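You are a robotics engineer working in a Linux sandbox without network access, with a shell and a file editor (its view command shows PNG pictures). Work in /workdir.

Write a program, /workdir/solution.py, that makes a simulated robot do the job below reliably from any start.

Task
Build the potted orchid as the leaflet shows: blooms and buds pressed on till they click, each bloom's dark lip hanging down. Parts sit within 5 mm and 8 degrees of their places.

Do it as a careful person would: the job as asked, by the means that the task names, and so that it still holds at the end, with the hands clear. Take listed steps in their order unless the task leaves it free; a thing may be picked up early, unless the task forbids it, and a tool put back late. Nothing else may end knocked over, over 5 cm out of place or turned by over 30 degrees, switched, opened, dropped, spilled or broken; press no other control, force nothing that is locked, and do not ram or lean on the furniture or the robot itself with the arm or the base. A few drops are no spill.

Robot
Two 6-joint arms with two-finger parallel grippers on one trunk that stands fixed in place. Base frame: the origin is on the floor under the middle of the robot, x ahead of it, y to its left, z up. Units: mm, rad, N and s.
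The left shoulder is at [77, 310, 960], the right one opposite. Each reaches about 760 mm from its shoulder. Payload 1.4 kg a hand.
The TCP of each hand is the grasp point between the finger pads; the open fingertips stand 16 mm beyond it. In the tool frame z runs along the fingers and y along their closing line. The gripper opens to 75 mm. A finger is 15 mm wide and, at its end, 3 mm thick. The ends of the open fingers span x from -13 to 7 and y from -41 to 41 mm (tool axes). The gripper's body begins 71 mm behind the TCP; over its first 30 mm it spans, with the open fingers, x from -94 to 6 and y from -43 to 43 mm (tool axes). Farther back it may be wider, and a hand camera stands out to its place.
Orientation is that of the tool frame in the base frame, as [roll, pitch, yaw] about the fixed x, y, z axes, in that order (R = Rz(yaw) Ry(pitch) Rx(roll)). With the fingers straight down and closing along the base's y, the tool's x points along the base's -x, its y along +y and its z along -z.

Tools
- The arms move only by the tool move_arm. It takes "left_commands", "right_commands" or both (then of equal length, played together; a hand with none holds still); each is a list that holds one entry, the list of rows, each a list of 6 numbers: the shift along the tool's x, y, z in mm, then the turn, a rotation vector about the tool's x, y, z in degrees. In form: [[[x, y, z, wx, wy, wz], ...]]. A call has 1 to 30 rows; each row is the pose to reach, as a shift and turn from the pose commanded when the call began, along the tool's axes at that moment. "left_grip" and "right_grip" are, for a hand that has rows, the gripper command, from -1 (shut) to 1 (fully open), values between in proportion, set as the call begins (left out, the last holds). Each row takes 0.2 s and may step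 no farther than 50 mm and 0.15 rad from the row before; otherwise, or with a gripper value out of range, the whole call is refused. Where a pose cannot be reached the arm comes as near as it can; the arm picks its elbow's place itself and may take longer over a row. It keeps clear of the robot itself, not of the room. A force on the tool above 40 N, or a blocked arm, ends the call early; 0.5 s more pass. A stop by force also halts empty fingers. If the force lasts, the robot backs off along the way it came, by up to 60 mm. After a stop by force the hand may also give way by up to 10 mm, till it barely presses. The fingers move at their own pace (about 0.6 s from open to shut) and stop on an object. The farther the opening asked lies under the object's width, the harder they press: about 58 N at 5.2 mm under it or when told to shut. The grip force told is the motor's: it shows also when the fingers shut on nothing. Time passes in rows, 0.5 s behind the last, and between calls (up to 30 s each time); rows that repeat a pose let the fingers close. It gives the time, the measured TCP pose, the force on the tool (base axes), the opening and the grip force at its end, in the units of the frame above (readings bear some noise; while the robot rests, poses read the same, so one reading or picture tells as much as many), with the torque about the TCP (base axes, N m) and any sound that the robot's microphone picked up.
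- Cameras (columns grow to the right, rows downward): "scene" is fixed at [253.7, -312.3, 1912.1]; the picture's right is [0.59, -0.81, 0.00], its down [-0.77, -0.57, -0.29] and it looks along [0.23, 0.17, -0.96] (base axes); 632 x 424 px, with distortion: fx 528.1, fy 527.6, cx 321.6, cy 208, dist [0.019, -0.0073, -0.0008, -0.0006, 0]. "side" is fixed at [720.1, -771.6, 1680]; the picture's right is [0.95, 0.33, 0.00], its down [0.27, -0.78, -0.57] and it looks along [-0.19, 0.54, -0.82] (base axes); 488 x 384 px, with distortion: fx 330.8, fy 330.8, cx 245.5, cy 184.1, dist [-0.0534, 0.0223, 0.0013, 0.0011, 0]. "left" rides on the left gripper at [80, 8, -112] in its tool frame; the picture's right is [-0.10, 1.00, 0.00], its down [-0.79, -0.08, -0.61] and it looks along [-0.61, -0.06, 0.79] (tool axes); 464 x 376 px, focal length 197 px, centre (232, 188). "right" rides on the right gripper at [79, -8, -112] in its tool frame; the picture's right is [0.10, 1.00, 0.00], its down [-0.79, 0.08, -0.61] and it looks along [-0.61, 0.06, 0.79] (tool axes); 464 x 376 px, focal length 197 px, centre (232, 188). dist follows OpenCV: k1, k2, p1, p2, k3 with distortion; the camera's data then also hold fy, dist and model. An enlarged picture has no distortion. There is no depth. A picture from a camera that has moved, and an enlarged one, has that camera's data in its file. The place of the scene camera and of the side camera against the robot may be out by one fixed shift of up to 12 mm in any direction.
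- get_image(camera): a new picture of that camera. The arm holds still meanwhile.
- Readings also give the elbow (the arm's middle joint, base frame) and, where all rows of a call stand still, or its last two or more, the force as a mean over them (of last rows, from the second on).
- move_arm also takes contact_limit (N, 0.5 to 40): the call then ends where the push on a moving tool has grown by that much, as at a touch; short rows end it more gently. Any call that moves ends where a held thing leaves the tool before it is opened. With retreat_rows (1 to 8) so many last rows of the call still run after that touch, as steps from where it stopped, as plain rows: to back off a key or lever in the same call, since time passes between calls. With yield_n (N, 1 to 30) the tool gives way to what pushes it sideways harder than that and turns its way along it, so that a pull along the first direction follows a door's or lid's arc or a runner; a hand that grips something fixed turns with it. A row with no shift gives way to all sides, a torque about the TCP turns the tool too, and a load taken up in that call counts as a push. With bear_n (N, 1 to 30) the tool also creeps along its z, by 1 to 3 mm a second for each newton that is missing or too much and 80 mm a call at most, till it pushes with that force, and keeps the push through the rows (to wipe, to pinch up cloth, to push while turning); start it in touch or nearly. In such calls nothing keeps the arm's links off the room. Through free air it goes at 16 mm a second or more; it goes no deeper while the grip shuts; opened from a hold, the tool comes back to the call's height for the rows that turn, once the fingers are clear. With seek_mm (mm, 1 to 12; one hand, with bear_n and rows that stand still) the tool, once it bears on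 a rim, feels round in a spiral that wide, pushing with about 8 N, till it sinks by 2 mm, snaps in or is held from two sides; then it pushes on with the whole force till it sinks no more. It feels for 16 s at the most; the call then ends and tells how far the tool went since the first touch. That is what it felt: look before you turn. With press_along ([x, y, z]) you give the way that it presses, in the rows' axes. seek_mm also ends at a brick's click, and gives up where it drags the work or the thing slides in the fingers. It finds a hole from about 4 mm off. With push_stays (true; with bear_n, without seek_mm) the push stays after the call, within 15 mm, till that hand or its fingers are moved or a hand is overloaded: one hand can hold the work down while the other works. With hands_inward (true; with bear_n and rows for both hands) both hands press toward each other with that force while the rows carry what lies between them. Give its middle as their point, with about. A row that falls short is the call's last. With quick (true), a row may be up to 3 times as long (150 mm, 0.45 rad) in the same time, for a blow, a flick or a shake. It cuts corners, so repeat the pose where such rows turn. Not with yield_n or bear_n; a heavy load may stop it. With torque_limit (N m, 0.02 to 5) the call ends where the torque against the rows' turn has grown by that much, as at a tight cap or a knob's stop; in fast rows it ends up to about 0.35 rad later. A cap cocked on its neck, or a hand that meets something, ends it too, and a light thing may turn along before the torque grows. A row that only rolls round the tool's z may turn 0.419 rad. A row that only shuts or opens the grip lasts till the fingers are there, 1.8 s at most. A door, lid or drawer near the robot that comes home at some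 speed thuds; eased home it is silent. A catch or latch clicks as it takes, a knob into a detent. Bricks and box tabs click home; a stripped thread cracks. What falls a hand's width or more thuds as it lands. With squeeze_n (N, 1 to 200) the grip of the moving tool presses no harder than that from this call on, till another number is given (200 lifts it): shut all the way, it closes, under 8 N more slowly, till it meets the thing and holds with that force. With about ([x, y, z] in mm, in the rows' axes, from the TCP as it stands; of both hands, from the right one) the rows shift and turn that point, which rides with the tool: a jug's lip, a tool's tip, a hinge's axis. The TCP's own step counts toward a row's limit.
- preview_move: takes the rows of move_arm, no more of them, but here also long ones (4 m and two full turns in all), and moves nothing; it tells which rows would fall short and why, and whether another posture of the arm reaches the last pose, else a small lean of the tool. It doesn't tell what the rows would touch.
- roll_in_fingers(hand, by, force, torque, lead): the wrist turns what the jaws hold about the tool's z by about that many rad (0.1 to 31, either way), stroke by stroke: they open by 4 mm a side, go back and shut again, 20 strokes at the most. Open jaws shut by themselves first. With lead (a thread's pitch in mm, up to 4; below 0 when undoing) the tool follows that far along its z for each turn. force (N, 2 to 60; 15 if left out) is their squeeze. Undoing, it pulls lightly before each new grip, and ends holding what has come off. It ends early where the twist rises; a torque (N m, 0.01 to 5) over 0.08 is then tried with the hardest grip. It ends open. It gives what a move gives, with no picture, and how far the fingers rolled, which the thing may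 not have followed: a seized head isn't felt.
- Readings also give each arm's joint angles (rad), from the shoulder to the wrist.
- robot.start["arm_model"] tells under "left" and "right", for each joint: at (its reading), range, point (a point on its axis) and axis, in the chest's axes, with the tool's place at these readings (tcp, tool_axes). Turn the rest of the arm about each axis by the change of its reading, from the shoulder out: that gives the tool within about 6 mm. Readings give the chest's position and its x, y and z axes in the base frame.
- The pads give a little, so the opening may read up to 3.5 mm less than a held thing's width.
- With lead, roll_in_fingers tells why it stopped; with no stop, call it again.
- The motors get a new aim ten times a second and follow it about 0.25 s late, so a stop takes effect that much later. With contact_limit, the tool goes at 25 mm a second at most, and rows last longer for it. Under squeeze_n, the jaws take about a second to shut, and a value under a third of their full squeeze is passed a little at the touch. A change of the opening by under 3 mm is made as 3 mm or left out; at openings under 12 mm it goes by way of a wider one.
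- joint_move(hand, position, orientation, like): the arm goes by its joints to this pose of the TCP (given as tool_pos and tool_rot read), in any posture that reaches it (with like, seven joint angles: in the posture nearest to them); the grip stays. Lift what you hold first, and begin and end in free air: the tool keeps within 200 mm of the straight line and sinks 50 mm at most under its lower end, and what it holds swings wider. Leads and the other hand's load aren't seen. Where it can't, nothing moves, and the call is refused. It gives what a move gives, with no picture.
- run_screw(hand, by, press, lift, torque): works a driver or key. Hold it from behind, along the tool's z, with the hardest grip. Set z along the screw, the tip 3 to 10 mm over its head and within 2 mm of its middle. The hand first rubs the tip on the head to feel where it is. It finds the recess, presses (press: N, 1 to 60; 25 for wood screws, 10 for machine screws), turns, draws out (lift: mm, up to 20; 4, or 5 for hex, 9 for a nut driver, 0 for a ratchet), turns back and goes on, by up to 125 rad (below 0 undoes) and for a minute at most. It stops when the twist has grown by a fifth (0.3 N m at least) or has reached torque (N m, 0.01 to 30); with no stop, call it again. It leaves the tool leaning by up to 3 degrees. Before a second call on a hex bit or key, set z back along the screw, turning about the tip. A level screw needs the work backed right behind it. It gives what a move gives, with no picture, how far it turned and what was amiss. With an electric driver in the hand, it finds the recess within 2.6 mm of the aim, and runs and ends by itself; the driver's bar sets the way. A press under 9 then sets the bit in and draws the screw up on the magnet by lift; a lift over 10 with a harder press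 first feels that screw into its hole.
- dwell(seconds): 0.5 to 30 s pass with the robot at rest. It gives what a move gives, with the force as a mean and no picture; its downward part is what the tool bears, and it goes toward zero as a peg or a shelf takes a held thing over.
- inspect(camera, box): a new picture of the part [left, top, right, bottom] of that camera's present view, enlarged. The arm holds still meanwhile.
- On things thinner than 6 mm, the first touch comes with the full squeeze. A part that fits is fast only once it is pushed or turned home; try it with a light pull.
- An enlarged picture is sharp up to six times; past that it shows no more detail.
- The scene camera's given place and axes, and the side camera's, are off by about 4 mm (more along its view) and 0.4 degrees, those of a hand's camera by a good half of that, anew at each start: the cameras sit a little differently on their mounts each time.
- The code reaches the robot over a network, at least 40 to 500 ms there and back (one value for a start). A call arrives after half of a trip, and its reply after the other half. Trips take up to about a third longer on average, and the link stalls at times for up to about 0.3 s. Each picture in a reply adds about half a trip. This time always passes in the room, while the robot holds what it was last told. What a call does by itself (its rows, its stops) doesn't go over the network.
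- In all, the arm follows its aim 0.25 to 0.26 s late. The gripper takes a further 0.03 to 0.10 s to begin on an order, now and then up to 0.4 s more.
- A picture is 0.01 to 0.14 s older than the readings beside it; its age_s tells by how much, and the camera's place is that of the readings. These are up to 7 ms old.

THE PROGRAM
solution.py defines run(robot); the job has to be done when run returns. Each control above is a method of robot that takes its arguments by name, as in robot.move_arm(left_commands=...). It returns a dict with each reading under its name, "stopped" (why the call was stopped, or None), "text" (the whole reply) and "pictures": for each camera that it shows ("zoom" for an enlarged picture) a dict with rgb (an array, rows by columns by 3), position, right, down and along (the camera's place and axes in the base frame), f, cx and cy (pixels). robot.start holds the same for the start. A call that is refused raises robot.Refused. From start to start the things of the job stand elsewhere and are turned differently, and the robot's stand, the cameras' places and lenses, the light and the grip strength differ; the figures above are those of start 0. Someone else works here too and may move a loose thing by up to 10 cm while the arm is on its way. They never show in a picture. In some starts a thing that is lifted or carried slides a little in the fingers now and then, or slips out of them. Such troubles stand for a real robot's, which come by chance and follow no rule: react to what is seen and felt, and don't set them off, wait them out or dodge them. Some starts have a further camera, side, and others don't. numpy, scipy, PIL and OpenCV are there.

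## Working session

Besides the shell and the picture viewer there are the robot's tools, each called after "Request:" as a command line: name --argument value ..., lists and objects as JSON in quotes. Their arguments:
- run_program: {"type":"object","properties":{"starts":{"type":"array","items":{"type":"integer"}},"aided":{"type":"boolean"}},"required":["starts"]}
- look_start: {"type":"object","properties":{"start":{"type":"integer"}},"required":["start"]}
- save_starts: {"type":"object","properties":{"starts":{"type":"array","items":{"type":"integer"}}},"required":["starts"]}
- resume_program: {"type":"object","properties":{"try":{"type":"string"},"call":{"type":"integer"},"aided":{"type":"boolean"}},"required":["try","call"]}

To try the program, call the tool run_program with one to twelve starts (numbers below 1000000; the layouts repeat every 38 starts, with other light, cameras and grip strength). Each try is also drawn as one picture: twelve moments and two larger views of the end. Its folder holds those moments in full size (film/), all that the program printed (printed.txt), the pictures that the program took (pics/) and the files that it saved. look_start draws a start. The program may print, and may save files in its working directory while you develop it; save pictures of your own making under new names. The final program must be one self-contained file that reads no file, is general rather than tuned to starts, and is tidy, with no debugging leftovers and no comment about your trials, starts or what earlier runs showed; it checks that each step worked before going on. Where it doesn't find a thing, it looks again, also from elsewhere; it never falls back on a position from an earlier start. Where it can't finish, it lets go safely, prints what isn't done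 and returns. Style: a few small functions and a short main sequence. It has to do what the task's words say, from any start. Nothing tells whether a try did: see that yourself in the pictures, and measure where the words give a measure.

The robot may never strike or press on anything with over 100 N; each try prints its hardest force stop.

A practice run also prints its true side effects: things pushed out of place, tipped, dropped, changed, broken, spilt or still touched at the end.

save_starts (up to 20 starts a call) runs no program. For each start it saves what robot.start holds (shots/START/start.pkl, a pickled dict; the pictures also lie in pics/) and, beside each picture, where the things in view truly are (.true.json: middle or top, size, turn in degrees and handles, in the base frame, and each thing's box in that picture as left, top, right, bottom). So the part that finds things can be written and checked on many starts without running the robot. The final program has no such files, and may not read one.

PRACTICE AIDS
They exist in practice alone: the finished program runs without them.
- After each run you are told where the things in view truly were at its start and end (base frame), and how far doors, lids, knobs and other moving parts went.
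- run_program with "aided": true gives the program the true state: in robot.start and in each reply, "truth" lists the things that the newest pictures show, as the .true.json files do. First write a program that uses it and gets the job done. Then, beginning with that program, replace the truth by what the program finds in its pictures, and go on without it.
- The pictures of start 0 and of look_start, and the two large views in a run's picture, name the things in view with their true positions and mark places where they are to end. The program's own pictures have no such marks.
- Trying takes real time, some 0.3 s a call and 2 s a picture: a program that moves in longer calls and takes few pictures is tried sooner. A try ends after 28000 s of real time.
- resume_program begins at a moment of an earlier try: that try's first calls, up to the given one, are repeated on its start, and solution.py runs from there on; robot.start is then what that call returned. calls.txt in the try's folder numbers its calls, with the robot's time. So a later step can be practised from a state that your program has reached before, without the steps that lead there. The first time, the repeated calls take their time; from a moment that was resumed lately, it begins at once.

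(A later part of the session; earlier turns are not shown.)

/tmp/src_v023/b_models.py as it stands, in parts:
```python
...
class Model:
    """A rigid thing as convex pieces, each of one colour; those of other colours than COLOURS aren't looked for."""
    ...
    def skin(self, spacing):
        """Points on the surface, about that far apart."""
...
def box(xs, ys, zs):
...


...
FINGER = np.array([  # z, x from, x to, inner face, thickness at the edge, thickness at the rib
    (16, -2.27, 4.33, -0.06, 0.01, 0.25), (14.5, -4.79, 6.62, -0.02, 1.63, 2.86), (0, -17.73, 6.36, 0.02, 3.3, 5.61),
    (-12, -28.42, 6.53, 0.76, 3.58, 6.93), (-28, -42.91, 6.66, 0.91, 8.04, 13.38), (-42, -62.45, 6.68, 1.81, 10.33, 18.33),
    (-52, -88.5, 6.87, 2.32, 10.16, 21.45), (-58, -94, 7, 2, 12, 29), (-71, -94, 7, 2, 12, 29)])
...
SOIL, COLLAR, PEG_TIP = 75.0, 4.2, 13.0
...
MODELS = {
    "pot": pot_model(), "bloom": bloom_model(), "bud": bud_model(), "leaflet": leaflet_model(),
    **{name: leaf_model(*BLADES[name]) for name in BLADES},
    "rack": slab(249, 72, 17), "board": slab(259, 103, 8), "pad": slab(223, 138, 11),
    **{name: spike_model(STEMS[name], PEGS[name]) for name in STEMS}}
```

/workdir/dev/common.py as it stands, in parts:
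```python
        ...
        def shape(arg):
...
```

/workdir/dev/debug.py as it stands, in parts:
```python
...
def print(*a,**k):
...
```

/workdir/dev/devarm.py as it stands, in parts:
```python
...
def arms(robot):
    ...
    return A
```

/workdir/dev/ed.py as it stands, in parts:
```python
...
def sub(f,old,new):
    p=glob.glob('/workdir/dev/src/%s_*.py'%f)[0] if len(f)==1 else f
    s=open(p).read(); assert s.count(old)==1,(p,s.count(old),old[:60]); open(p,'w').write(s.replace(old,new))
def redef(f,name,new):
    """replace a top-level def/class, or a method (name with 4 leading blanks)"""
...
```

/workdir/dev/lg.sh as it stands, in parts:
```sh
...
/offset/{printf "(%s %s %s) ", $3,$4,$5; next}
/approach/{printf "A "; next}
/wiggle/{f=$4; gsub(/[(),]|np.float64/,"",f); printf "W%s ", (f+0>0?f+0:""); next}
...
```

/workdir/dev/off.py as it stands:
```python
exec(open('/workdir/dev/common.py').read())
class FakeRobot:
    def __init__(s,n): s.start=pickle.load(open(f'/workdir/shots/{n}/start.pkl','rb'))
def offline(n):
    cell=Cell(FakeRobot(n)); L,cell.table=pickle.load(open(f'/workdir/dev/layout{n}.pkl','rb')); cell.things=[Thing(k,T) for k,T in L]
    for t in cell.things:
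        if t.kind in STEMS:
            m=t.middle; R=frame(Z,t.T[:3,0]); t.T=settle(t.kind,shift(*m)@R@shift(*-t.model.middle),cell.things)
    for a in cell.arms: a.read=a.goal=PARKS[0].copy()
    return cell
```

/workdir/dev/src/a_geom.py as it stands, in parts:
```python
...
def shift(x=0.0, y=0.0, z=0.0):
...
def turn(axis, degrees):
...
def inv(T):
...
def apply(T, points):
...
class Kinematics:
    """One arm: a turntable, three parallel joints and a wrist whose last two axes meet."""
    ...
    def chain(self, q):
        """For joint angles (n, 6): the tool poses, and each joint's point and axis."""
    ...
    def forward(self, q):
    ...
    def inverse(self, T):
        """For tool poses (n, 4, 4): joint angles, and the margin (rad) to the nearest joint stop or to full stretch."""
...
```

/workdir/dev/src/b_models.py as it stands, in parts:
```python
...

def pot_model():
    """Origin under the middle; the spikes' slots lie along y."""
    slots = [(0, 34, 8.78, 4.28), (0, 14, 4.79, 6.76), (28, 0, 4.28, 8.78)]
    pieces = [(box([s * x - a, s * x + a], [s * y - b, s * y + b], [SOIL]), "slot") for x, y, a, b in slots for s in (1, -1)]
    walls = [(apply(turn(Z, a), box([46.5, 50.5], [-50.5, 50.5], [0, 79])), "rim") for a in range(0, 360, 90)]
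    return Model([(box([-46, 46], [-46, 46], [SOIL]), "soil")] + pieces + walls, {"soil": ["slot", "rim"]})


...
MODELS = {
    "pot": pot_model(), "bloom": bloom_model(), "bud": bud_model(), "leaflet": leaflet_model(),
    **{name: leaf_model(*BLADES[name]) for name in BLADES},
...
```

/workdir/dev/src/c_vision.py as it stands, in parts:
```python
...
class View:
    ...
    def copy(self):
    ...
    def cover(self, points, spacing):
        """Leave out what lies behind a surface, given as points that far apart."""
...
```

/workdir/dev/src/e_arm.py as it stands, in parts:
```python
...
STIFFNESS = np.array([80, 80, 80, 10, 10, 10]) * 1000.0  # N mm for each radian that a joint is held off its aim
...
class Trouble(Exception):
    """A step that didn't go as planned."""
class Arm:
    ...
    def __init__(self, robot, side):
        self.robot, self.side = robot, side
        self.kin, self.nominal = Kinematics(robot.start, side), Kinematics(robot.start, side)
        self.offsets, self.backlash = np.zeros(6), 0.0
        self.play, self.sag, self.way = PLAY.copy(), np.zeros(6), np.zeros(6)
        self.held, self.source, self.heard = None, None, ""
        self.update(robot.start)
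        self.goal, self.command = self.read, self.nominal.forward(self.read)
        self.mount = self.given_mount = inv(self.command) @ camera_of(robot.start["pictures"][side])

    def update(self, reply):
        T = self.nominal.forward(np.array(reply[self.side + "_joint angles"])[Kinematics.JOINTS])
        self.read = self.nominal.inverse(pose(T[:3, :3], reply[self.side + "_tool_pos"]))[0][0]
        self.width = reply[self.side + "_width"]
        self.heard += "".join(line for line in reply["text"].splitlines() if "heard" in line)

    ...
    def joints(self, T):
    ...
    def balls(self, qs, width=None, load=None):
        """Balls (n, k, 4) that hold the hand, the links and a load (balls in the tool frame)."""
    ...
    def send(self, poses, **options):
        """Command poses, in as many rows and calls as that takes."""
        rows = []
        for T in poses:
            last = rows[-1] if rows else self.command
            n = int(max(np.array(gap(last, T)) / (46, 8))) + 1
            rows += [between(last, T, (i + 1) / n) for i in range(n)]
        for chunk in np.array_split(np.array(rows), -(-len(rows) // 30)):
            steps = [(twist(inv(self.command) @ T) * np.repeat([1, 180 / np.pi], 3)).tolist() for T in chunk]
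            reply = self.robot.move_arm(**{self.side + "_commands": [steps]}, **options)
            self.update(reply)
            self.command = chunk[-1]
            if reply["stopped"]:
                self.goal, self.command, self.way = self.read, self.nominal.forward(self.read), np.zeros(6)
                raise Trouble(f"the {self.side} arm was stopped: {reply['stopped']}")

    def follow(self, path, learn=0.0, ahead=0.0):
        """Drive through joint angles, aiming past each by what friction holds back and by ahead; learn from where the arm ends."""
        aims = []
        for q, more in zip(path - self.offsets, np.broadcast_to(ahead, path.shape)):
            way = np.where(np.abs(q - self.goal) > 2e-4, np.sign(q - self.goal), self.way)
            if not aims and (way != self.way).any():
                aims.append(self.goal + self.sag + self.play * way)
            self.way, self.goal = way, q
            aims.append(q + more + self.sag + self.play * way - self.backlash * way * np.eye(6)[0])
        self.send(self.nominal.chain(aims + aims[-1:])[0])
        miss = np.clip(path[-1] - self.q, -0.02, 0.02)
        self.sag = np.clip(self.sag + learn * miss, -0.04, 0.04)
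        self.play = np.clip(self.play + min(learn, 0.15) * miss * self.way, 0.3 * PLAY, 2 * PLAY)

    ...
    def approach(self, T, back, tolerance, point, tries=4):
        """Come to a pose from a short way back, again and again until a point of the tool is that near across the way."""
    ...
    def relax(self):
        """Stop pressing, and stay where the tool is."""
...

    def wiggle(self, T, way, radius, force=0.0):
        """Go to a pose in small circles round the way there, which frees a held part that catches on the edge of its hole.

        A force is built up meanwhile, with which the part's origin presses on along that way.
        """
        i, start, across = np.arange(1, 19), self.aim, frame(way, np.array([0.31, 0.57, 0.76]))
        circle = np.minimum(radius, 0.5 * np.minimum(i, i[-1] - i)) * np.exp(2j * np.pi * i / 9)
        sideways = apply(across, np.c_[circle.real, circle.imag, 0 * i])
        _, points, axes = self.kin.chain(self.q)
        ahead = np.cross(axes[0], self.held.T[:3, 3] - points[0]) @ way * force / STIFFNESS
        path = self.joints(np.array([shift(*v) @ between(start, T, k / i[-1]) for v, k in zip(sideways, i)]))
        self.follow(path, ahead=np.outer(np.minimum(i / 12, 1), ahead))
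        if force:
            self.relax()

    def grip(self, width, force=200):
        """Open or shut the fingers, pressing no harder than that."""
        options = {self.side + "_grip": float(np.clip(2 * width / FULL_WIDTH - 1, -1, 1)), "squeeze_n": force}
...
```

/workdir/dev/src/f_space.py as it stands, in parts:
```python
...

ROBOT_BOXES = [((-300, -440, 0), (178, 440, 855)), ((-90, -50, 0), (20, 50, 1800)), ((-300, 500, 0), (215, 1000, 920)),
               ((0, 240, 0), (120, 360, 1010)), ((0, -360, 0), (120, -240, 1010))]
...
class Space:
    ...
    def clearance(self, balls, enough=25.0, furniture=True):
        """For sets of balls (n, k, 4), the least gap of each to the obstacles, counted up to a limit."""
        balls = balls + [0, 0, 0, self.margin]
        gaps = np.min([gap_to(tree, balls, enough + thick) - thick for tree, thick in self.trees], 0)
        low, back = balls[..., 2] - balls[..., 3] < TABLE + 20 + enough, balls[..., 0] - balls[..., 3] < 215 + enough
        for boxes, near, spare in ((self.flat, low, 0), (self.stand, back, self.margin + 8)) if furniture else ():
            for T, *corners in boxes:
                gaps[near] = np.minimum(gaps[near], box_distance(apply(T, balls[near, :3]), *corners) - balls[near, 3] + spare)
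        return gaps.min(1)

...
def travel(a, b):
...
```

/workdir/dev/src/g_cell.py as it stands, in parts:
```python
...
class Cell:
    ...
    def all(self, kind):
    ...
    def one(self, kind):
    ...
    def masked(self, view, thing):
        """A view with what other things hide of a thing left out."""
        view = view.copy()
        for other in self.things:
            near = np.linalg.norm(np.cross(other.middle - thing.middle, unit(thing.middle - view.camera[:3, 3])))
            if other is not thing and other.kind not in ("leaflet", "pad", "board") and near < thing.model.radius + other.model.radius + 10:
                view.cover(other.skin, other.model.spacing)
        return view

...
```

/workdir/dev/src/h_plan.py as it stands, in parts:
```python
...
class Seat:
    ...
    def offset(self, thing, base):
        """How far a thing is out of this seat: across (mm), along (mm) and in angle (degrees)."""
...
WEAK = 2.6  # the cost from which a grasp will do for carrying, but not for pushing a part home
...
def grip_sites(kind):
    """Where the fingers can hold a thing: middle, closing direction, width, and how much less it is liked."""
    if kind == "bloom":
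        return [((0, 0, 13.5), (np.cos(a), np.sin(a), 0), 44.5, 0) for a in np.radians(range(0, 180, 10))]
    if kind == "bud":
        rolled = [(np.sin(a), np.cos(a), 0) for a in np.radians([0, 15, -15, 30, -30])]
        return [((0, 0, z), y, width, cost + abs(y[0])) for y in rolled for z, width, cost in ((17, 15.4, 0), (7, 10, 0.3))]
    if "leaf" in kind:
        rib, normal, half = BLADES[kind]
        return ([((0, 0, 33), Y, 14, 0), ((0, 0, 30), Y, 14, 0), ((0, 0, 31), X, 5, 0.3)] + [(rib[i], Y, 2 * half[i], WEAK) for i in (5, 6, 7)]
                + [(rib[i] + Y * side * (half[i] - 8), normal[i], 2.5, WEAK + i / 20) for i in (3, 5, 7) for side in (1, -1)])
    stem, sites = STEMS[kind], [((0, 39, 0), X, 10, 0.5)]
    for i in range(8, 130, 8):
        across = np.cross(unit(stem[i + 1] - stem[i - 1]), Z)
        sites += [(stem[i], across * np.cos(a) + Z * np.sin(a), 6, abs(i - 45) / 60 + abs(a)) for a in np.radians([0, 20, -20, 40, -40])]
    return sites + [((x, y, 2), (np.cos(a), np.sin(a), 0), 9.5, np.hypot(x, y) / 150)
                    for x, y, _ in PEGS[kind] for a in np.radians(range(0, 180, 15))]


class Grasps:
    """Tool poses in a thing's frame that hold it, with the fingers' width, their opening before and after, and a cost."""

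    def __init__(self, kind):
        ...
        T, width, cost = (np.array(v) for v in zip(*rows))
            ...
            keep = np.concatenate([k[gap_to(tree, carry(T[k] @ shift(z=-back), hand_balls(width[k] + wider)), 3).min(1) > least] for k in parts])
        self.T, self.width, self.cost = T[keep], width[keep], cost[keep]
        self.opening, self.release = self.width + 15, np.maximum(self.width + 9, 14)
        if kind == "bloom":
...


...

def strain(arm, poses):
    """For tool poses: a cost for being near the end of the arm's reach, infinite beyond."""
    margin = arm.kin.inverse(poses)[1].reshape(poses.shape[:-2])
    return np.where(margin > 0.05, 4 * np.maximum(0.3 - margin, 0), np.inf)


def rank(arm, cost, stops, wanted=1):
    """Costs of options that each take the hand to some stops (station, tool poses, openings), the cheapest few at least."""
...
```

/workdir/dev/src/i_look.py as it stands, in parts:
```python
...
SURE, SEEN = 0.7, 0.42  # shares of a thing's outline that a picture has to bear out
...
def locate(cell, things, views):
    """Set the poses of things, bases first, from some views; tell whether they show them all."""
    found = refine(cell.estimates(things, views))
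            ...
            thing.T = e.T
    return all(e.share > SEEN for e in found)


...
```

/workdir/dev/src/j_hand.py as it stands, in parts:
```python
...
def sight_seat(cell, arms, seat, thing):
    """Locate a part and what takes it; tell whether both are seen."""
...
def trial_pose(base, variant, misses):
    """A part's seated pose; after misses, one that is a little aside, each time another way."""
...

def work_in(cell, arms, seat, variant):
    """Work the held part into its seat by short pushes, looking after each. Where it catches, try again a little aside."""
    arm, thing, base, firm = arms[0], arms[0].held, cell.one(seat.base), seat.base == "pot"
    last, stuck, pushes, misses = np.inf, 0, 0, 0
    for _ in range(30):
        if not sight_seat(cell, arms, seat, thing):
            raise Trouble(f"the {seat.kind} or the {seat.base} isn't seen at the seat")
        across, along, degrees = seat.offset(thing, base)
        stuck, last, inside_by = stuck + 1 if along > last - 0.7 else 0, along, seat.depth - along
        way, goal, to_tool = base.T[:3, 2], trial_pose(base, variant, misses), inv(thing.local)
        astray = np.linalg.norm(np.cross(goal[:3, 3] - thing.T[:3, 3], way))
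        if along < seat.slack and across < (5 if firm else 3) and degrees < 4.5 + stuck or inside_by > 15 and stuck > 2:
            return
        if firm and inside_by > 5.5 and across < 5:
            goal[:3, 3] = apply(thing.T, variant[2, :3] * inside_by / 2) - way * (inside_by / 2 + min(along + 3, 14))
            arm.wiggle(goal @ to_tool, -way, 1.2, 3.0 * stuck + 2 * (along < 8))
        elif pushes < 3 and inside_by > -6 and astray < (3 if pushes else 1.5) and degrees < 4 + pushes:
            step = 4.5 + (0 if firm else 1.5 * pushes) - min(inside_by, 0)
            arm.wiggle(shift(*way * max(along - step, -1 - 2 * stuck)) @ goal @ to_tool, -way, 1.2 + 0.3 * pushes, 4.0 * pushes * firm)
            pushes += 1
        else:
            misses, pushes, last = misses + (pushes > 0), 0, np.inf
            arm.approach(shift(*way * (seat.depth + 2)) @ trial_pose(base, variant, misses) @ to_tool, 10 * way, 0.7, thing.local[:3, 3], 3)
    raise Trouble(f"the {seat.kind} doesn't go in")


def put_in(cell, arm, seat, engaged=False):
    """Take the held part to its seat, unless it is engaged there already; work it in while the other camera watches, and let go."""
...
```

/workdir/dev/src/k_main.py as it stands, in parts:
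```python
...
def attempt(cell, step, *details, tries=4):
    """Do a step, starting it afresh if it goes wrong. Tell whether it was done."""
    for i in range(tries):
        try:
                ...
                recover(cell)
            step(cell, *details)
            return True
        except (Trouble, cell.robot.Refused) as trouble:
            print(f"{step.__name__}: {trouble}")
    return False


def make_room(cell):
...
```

```bash
cd /workdir
cat > /tmp/p.py <<'E'
import sys; sys.path.insert(0,'/workdir/dev')
from ed import *
sub('b','''    walls = [(apply(turn(Z, a), box([46.5, 50.5], [-50.5, 50.5], [0, 79])), "rim") for a in range(0, 360, 90)]
    return Model([(box([-46, 46], [-46, 46], [SOIL]), "soil")] + pieces + walls, {"soil": ["slot", "rim"]})''',
'''    return Model([(box([-46, 46], [-46, 46], [SOIL]), "soil")] + pieces + pot_walls(), {"soil": ["slot", "rim"]})''')
sub('b','''def pot_model():''','''def pot_walls():
    return [(apply(turn(Z, a), box([46.5, 50.5], [-50.5, 50.5], [0, 79])), "rim") for a in range(0, 360, 90)]


def pot_model():''')
sub('b','''"pot": pot_model(), ''','''"pot": pot_model(), "walls": Model(pot_walls()), ''')
sub('g','''        view = view.copy()
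        for other in self.things:''','''        view = view.copy()
        if thing.kind == "pot":
            view.cover(apply(thing.T, MODELS["walls"].skin(2)), 2)
        for other in self.things:''')
sub('i','''    """Set the poses of things, bases first, from some views; tell whether they show them all."""''','''    """Set the poses of things, bases first, from some views; tell whether they show the last of them."""''')
sub('i','return all(e.share > SEEN for e in found)','return found[-1].share > SEEN')
sub('f','((-300, -440, 0), (178, 440, 855))','((-300, -440, 0), (205, 440, 880))')
sub('f','balls[..., 0] - balls[..., 3] < 215 + enough','balls[..., 0] - balls[..., 3] < 215 + enough')
sub('e','''        self.held, self.source, self.heard = None, None, ""
''','''        self.held, self.source, self.heard, self.adrift, self.setbacks = None, None, "", False, []
''')
sub('e','''        T = self.nominal.forward(np.array(reply[self.side + "_joint angles"])[Kinematics.JOINTS])
''','''        self.angles = list(reply[self.side + "_joint angles"])
        T = self.nominal.forward(np.array(self.angles)[Kinematics.JOINTS])
''')
sub('e','''            if reply["stopped"]:
                self.goal, self.command, self.way = self.read, self.nominal.forward(self.read), np.zeros(6)
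                raise Trouble(f"the {self.side} arm was stopped: {reply['stopped']}")
''','''            if reply["stopped"] or "out of reach" in reply["text"]:
                self.reset()
                raise Trouble(f"the {self.side} arm fell short: {reply['stopped'] or 'out of reach'}")

    def reset(self):
        """After a move that fell short, make the measured pose the commanded one."""
        self.goal, self.command, self.way, self.adrift = self.read, self.nominal.forward(self.read), np.zeros(6), True
        x, y, z = self.command[:3, :3].T
        yaw = np.arctan2(x[1], x[0])
        level = turn(Z, -np.degrees(yaw)) @ self.command
        with contextlib.suppress(self.robot.Refused):
            self.update(self.robot.joint_move(hand=self.side, position=self.command[:3, 3].tolist(), like=self.angles, orientation=[
                np.arctan2(-level[1, 2], level[1, 1]), np.arctan2(-level[2, 0], level[0, 0]), yaw]))
            self.adrift = False
''')
sub('e','''        x, y, z = self.command[:3, :3].T
        yaw = np.arctan2(x[1], x[0])
        level = turn(Z, -np.degrees(yaw)) @ self.command
        with contextlib.suppress(self.robot.Refused):
            self.update(self.robot.joint_move(hand=self.side, position=self.command[:3, 3].tolist(), like=self.angles, orientation=[
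                np.arctan2(-level[1, 2], level[1, 1]), np.arctan2(-level[2, 0], level[0, 0]), yaw]))
''','''        position, orientation = self.command[:3, 3].tolist(), Rotation.from_matrix(self.command[:3, :3]).as_euler("xyz").tolist()
        with contextlib.suppress(self.robot.Refused):
            self.update(self.robot.joint_move(hand=self.side, position=position, orientation=orientation, like=self.angles))
''')
sub('e','''        aims = []
        for q, more''','''        if self.adrift:
            self.reset()
        aims = []
        for q, more''')
redef('e','    wiggle','''
    def wiggle(self, T, way, radius, force=0.0):
        """Go to a pose while the wrist circles, which frees a held part that catches on the edge of its hole.

        A force is built up meanwhile, with which the part's origin presses on along that way; the circles grow with it.
        """
        i, (_, points, axes) = np.arange(1, 19), self.kin.chain(self.q)
        slopes = np.cross(axes[0], self.held.T[:3, 3] - points[0])
        levers = np.maximum(np.linalg.norm(np.cross(slopes[3:5], way), axis=1), 110)
        pushed = force * np.minimum(i / 8, 1)
        circle = (radius + 0.6 * pushed) * np.minimum(np.minimum(i, i[-1] - i) / 2.5, 1) * np.exp(2j * np.pi * i / 9)
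        path = np.linspace(self.goal + self.offsets, self.joints(T), len(i) + 1)[1:]
        path[:, 3:5] += np.c_[circle.real, circle.imag] / levers
        self.follow(path, ahead=np.outer(pushed, slopes @ way / STIFFNESS))
        if force:
            self.relax()
''')
redef('h','strain','''
def strain(arm, poses):
    """For tool poses: a cost for being near the end of the arm's reach, infinite beyond, or near where it had a setback."""
    qs, margin = arm.kin.inverse(poses)
    cost = 6 * np.maximum(0.3 - margin, 0) + sum(1.5 * np.maximum(1 - travel(qs, q) / 300, 0) for q in arm.setbacks)
    return np.where(margin > 0.05, cost, np.inf).reshape(poses.shape[:-2])
''')
sub('k','''            step(cell, *details)
            return True
        except (Trouble, cell.robot.Refused) as trouble:
            print(f"{step.__name__}: {trouble}")
''','''            step(cell, *details)
            return True
        except (Trouble, cell.robot.Refused) as trouble:
            print(f"{step.__name__}: {trouble}")
            for arm in cell.arms:
                arm.setbacks.append(arm.q)
''')
sub('k','''    """Do a step, starting it afresh if it goes wrong. Tell whether it was done."""
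''','''    """Do a step, starting it afresh and another way if it goes wrong. Tell whether it was done."""
    for arm in cell.arms:
        arm.setbacks = []
''')
sub('h','''        self.T, self.width, self.cost = T[keep], width[keep], cost[keep]
''','''        if "leaf" in kind:
            keep = [k for k in keep if cost[k] >= WEAK or between_pads(apply(inv(T[k]), tree.data)) < width[k] + 0.8]
        self.T, self.width, self.cost = T[keep], width[keep], cost[keep]
''')
sub('h','''class Grasps:''','''def between_pads(points, spare=1.5):
    """The opening at which the fingers meet some points (tool frame), if they come a little off."""
    x, y, z = points.T
    low, high, inner = (np.interp(spare - z, -FINGER[:, 0], FINGER[:, i]) for i in (1, 2, 3))
    return 2 * (np.abs(y) - inner)[(z < FINGER[0, 0] + spare) & (x > low - spare) & (x < high + spare)].max(initial=0)


class Grasps:''')
sub('h','''[((0, 0, 33), Y, 14, 0), ((0, 0, 30), Y, 14, 0), ((0, 0, 31), X, 5, 0.3)]''','''[((x, 0, z), Y, 14, -x / 8) for x in (0, -2) for z in (33, 30, 27)] + [((0, 0, z), X, 5, 0.3) for z in (31, 28)]
                ''')
sub('h','''                 + [(rib[i], Y, 2 * half[i], WEAK)''','''                + [(rib[i], Y, 2 * half[i], WEAK)''')
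redef('j','work_in','''
def work_in(cell, arms, seat, variant):
    """Work the held part into its seat by short pushes, looking after each. Where it catches, try again a little aside."""
    arm, thing, base, firm = arms[0], arms[0].held, cell.one(seat.base), seat.base == "pot"
    last, stuck, pushes, misses, hover = np.inf, 0, 0, 0, 5 if firm else 2
    for _ in range(30):
        if not sight_seat(cell, arms, seat, thing):
            raise Trouble(f"the {seat.kind} isn't seen at its seat")
        across, along, degrees = seat.offset(thing, base)
        stuck, last, inside_by = stuck + 1 if along > last - 0.7 else 0, along, seat.depth - along
        way, goal, to_tool = base.T[:3, 2], trial_pose(base, variant, misses), inv(thing.local)
        astray = np.linalg.norm(np.cross(goal[:3, 3] - thing.T[:3, 3], way))
        if along < seat.slack and across < (5 if firm else 3) and degrees < 4.5 + stuck or inside_by > 15 and stuck > 2:
            return
        if firm and inside_by > 5.5 and across < 5:
            goal[:3, 3] = apply(thing.T, variant[2, :3] * inside_by / 2) - way * (inside_by / 2 + min(along + 3, 14))
            arm.wiggle(goal @ to_tool, -way, 1.2, min(3.0 * stuck + 2, 12))
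        elif pushes < (5 if firm and inside_by > 1.5 else 3) and inside_by > -4 - hover and astray < (3 if pushes else 1.5 + 0.5 * firm) and degrees < 4 + pushes:
            step = 4.5 + (0 if firm else 1.5 * pushes) - min(inside_by, 0)
            force = min(4.0 * pushes, 12) if firm and inside_by > -0.7 else 0
            arm.wiggle(shift(*way * max(along - step, -1 - 2 * stuck)) @ goal @ to_tool, -way, 1.2 + 0.3 * pushes, force)
            pushes += 1
        else:
            misses, pushes, last = misses + (pushes > 0), 0, np.inf
            arm.approach(shift(*way * (seat.depth + hover)) @ trial_pose(base, variant, misses) @ to_tool, 10 * way, 0.7 + 0.6 * firm, thing.local[:3, 3], 3)
    raise Trouble(f"the {seat.kind} doesn't go in")
''')
E
python /tmp/p.py; sed -n '/def grip_sites/,/stem, sites/p' dev/src/h_plan.py; cat dev/f11.py; sed -i 's#/approach/{printf "A "; next}#/ approach (left|right)/{printf "A "; next}#' dev/lg.sh
```

```text
def grip_sites(kind):
    """Where the fingers can hold a thing: middle, closing direction, width, and how much less it is liked."""
    if kind == "bloom":
        return [((0, 0, 13.5), (np.cos(a), np.sin(a), 0), 44.5, 0) for a in np.radians(range(0, 180, 10))]
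    if kind == "bud":
        rolled = [(np.sin(a), np.cos(a), 0) for a in np.radians([0, 15, -15, 30, -30])]
        return [((0, 0, z), y, width, cost + abs(y[0])) for y in rolled for z, width, cost in ((17, 15.4, 0), (7, 10, 0.3))]
    if "leaf" in kind:
        rib, normal, half = BLADES[kind]
        return ([((x, 0, z), Y, 14, -x / 8) for x in (0, -2) for z in (33, 30, 27)] + [((0, 0, z), X, 5, 0.3) for z in (31, 28)]
                + [(rib[i], Y, 2 * half[i], WEAK) for i in (5, 6, 7)]
                + [(rib[i] + Y * side * (half[i] - 8), normal[i], 2.5, WEAK + i / 20) for i in (3, 5, 7) for side in (1, -1)])
    stem, sites = STEMS[kind], [((0, 39, 0), X, 10, 0.5)]
"""Planner dry run: python dev/f11.py starts"""
exec(open('/workdir/dev/off.py').read())
def mv(cell,thing,goal,*a):
    t=time.time(); st=find_stopover(cell,thing,goal,*a); c,arm,k=best_grasp(cell,thing,st); g=grasps_of(thing.kind)
    print('    stopover',thing.kind,thing.middle,'up',thing.T[2,:3],arm.side,'cost %.1f w %.0f'%(c,g.width[k]),'->',apply(st.poses[0],thing.model.middle),'%.0fs'%(time.time()-t),flush=True); thing.T=st.poses[0]
for n in map(int,sys.argv[1:]):
    cell=offline(n); t0=time.time()
    if cell.pot.T[0,0]<0: cell.pot.T=cell.pot.T@turn(Z,180)
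    place=choose_pot_place(cell); plant=finished_plant(place); track=pot_track(cell.pot.T,place); print('START',n,place[:2,3])
    for thing in [t for t in cell.things if t.loose]:
        last=max(i for i,s in enumerate(SEATS) if s.kind==thing.kind); future=plant[:last+1]
        later=Station(thing.T,LIFT,cell.space(without=[thing,cell.pot],more=future))
        if in_track(thing,track) or np.isinf(cheapest(cell.arms,lambda arm:rank_grasps(arm,thing.kind,later))[0]):
            print('   clear',in_track(thing,track))
            try: mv(cell,thing,seat_station(cell.table,SEATS[last],future),track,future)
            except Trouble as e: print('   TROUBLE',e,thing.kind,thing.middle)
    cell.pot.T=place
    for seat in SEATS:
        t=time.time(); goal=seat_station(cell.table,seat,[x for x in cell.things if x.parent or x.kind=='pot'])
        try:
          for _ in range(4):
            opts=[(*best_grasp(cell,x,goal),x) for x in cell.all(seat.kind) if x.loose]
            c,arm,k,thing=min(opts,key=lambda o:o[0])
            if c<np.inf: break
            mv(cell,thing,goal)
        except Trouble as e: print('   TROUBLE',e)
        g=grasps_of(seat.kind); print('  ',seat.kind,thing.middle,'up',thing.T[2,:3],arm.side,'cost %.1f w %.0f'%(c,g.width[k]),'z',g.T[k][:3,2],'%.0fs'%(time.time()-t),sum(o[0]<np.inf for o in opts),len(opts),flush=True)
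        thing.parent=cell.all(seat.base)[0]; thing.local=seat.T
    print('time',time.time()-t0)
```

```bash
cd /workdir && ls dev dev/src && wc -l dev/src/* && cat dev/build.sh dev/lg.sh dev/hook.py dev/debug.py
```

```text
dev:
004_zoom.json
004_zoom.png
006_zoom.json
006_zoom.png
009_zoom.json
009_zoom.png
012_zoom.json
012_zoom.png
016_zoom.json
016_zoom.png
an1.py
an2.py
an3.py
an4.py
an5.py
an6.py
an7.py
an8.py
an9.py
armerr.py
armerr5.pkl
bloom.pkl
build.sh
common.py
debug.py
devarm.py
e1.py
e2.py
e3.py
e4.py
e5.py
e6.py
e7.py
ed.py
f1.py
f10.py
f11.py
f12.py
f13.py
f2.py
f3.py
f4.py
f5.py
f6.py
f7.py
f8.py
f9.py
fitbloom.py
fitfinger.py
fitleaf.py
fitpot.py
fitpot2.py
fitspike.py
g1.py
g2.py
g3.py
hook.py
kin0.py
layout0.pkl
layout1.pkl
layout10.pkl
layout2.pkl
layout3.pkl
layout4.pkl
layout6.pkl
layout7.pkl
layout8.pkl
layout9.pkl
lg.sh
mock.py
mont.py
off.py
show.py
spike_short.pkl
spike_tall.pkl
src
t1.py
t2.py
t3.py
t4.py
t5.py
t6.py
tmp.pkl
tr.py
tr2.py
x1.py
x2.py
x3.py
x4.py
x5.py
x6.py
x7.py
x8.py
x8b.py

dev/src:
a_geom.py
b_models.py
c_vision.py
d_find.py
e_arm.py
f_space.py
g_cell.py
h_plan.py
i_look.py
j_hand.py
k_main.py
   148 dev/src/a_geom.py
   182 dev/src/b_models.py
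   295 dev/src/c_vision.py
   211 dev/src/d_find.py
   219 dev/src/e_arm.py
   137 dev/src/f_space.py
   229 dev/src/g_cell.py
   278 dev/src/h_plan.py
   156 dev/src/i_look.py
   306 dev/src/j_hand.py
    75 dev/src/k_main.py
  2236 total
#!/bin/bash
cd /workdir; cat dev/src/*.py > solution.py
if [ -n "$1" ]; then cat dev/debug.py >> solution.py; for f in "$@"; do cat dev/$f.py >> solution.py; done; fi
python -m py_compile solution.py
#!/bin/bash
# compact log: dev/lg.sh RUN_DIR [from-regex]
awk -v pat="${2:-.}" '$0~pat{f=1} f' /workdir/runs/$1/log.txt | sed 's/^ *//' | awk '
/offset/{printf "(%s %s %s) ", $3,$4,$5; next}
/ approach (left|right)/{printf "A "; next}
/wiggle/{f=$4; gsub(/[(),]|np.float64/,"",f); printf "W%s ", (f+0>0?f+0:""); next}
/ enter /{printf "E "; next}
/locate True/{next}
/check_hold|release|watch|-> True|-> T\[|-> S\[|choose_pot|find_stop| grasp |check_seat|-> \[[0-9-]/{next}
/ shut /{printf "shut%s=%s ",$4,$7; next}
/ take /{sub(/tcp in thing/,""); printf "%s ",$0; next}
/CHECKPOINT/{printf "\n# %s call %s t %s real %s", $2,$4,$6,$12; next}
/build_step #|Traceback|  File|^File|\^\^|~~/{next}
/TXT/{printf "<%s %s %s %s> ",$3,$4,$5,$6; next}
/examine|put_in/{printf "%s %s %s ",$1,$2,$3; next}
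{printf "\n%s ", substr($0,1,140)}'; echo


DEPTH=[0]
def brief(a):
    if isinstance(a,Arm): return a.side
    if isinstance(a,Thing): return '%s@%s'%(a.kind,a.middle.round().astype(int))
    if isinstance(a,Seat): return '#%d %s'%(SEATS.index(a),a.kind)
    if isinstance(a,(list,tuple)) and len(a)<4: return '['+','.join(filter(None,map(brief,a)))+']'
    if isinstance(a,(str,int,bool,np.integer,np.bool_)): return str(a)
    if isinstance(a,float): return '%.1f'%a
    if isinstance(a,np.ndarray) and a.shape==(4,4): return 'T%s'%a[:3,3].round()
    if isinstance(a,Station): return 'S%s'%a.poses[0,:3,3].round()
    return ''
def note(*a): print(' '*DEPTH[0]+'[%d|%d]'%(R[0].n,R[0].last['t']),*a)
def traced(name,result=False):
    f=globals()[name]
    @functools.wraps(f)
    def g(*a,**k):
        note(name,*filter(None,map(brief,a))); DEPTH[0]+=1; c=time.process_time()
        try:
            r=f(*a,**k)
            if result: note('->',brief(r),'cpu %.1f'%(time.process_time()-c))
            return r
        except Trouble as e:
            if not getattr(e,'told',0): note('TROUBLE',e); e.told=1
            raise
        finally: DEPTH[0]-=1
    globals()[name]=g
for _n in 'calibrate place_pot make_room build_step recover search sweep examine grasp check_hold lay_down move_aside drag_pot put_in regrip release'.split(): traced(_n)
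for _n in 'choose_pot_place find_stopover pinch check_seat watch'.split(): traced(_n,True)
_refine=refine; LAST=[None]
def refine(estimates):
    LAST[0]=_refine(estimates); return LAST[0]
_locate=locate
def locate(cell,things,views):
    before=[t.T for t in things]; name='f%04d'%R[0].n
    if KEEP:
        with open(name+'.pk','wb') as f: _P(f).dump(([(t.kind,t.T,brief(t.parent)) for t in cell.things],[cell.things.index(t) for t in things],[(np.clip(v.rgb*120,0,255).astype(np.uint8),v.f,v.centre,v.camera,v.depth.astype(np.float16),v.doubt) for v in views],[(a.T,a.width) for a in cell.arms]))
    ok=_locate(cell,things,views); es=cell.estimates(things,views)
    last=LAST[0] if len(LAST[0])==len(things) and ok and np.allclose(LAST[0][0].T,things[0].T) else fit(es,(3,))
    save_fit(last,name)
    note('locate',ok,*['%s %.2f %s'%(t.kind,e.share,rel(b,t.T).round(1)) for t,e,b in zip(things,last,before)])
    return ok
KEEP=False
_offset=Seat.offset
def _off(s,thing,base):
    r=_offset(s,thing,base); note('   offset %.1f %.1f %.1fdeg'%r,rel(base.T@s.T,thing.T).round(1)); return r
Seat.offset=_off
_grip=Arm.grip
def _g(s,width,force=200):
    _grip(s,width,force)
    if not width: note('shut',s.side,force,'N width',s.width)
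Arm.grip=_g
def _moved(name):
    f=getattr(Arm,name)
    def g(s,T,*a,**k):
        f(s,T,*a,**k); note(name,s.side,a[2:3] if name=='wiggle' else '','miss',(s.T[:3,3]-T[:3,3]).round(1),'%.1fdeg'%gap(s.T,T)[1],'F',R[0].last[s.side+'_contact_force'])
    setattr(Arm,name,g)
for _n in 'approach wiggle enter'.split(): _moved(_n)
_take=Arm.take
def _t(s,thing):
    _take(s,thing); note('take',s.side,thing.kind,'tcp in thing',inv(thing.local)[:3,3].round(1),'z',inv(thing.local)[:3,2],'y',inv(thing.local)[:3,1],'tilt %.0f'%angle(s.T[:3,2],-Z))
Arm.take=_t
_attempt=attempt
def attempt(cell,step,*details,**k):
    checkpoint(cell,'c_'+step.__name__+''.join('%02d'%SEATS.index(d) for d in details))
    return _attempt(cell,step,*details,**k)
def guarded(f,*a):
    try: f(*a)
    except Exception: print(traceback.format_exc()); say(traceback.format_exc()[-600:])
    say('calls',R[0].n,'t',R[0].last['t'],'pics',R[0].pics,'cpu',round(time.process_time()),'real',round(time.time()-T00))
_run=run
def run(robot): guarded(_run,Counted(robot))
LIMIT=dict(troubles=4,real=2700,seen=0)
_recover=recover
def recover(cell):
    LIMIT['seen']+=1
    if LIMIT['seen']>LIMIT['troubles']: raise RuntimeError('too many troubles')
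    _recover(cell)
_attempt2=attempt
def attempt(cell,step,*details,**k):
    if time.time()-T00>LIMIT['real']: checkpoint(cell,'c_end'); raise RuntimeError('time')
    return _attempt2(cell,step,*details,**k)
TRACE=[]
_send=Arm.send
def _s(s,poses,**k):
    try: _send(s,poses,**k)
    finally: TRACE.append((R[0].n,s.side,s.nominal.inverse(np.array(poses))[0].astype(np.float32),s.read,s.width,R[0].last[s.side+'_contact_force']))
Arm.send=_s
_guarded=guarded
def guarded(f,*a):
    _guarded(f,*a); pickle.dump(TRACE,open('trace.pkl','wb'))


# ================= dev only
import pickle,time,json,os,traceback
from PIL import Image
np.set_printoptions(precision=2,suppress=True,linewidth=200)
say=print
def print(*a,**k):
    with open('log.txt','a') as f: say(*a,**k,file=f)
class Counted:
    def __init__(s,robot,n=0): s.r=robot; s.n=n; s.start=robot.start; s.Refused=robot.Refused; s.truth=robot.start.get('truth'); s.last=robot.start; s.pics=0; R[0]=s
    def __getattr__(s,name):
        def f(**k):
            r=getattr(s.r,name)(**k); s.n+=1; s.last=r if 't' in r and name!='inspect' else s.last; s.pics+=name=='inspect'
            if r.get('truth') and r['pictures']: s.truth=r['truth']
            for line in r['text'].split('\n'):
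                if name!='inspect' and not line.startswith(('t:','left_','right_','chest')) and 'joints allow' not in line and line.strip(): print('  [%d] TXT'%s.n,line[:200])
            return r
        return f
R=[None]
class _P(pickle.Pickler):
    def persistent_id(s,o):
        if isinstance(o,type) and globals().get(o.__name__) is o and not o.__module__.startswith(('scipy','numpy','PIL')): return ('c',o.__name__)
        if isinstance(o,Counted): return ('r',0)
        if isinstance(o,Model):
            for k,m in MODELS.items():
                if m is o: return ('m',k)
        if isinstance(o,Seat): return ('s',SEATS.index(o))
def checkpoint(cell,name,extra=None):
    cell.extra=extra; cell.n=cell.robot.n; lenses=cell.lenses
    cell.lenses={k:dict(v,rgb=np.zeros((*v['rgb'].shape[:2],0),np.uint8)) for k,v in lenses.items()}
    with open(name+'.pkl','wb') as f: _P(f).dump(cell)
    cell.lenses=lenses
    print('CHECKPOINT',name,'call',cell.n,'t',round(cell.robot.last['t']),'pics',cell.robot.pics,'cpu',round(time.process_time()),'real',round(time.time()-T00))
T00=time.time()
def restore(path,robot=None):
    r=robot and Counted(robot)
    class U(pickle.Unpickler):
        def persistent_load(s,p): return globals()[p[1]] if p[0]=='c' else r if p[0]=='r' else MODELS[p[1]] if p[0]=='m' else SEATS[p[1]]
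    cell=U(open(path,'rb')).load()
    if r: r.n=cell.n
    return cell
def overlay(estimates,j):
    view=estimates[0].views[j]; img=np.clip(view.rgb*150,0,255).astype(np.uint8).copy()
    for e,col in zip(estimates,((255,255,0),(0,255,255),(255,0,0))):
        a,n,c=outline(e.views[j],e.model,e.T,4)
        for x,y in np.round(e.views[j].project(apply(e.T,a))).astype(int):
            if 0<=x<img.shape[1] and 0<=y<img.shape[0]: img[y,x]=col
    cv2.putText(img,' '.join('%.2f'%e.share for e in estimates),(3,14),0,0.5,(255,255,0),1)
    return img
def save_fit(estimates,name):
    ims=[overlay(estimates,j) for j in range(len(estimates[0].views))]; h=max(i.shape[0] for i in ims)
    Image.fromarray(np.concatenate([np.pad(i,((0,h-i.shape[0]),(0,0),(0,0))) for i in ims],1)).save(name+'.jpg',quality=85)
def rel(A,B): return twist(inv(A)@B)*[1,1,1,57.3,57.3,57.3]
def snap(cell,arm,point,radius,name):
    v=cell.photo(arm,point,radius); Image.fromarray(np.clip(v.rgb*150,0,255).astype(np.uint8)).save(name+'.jpg',quality=88); return v
```

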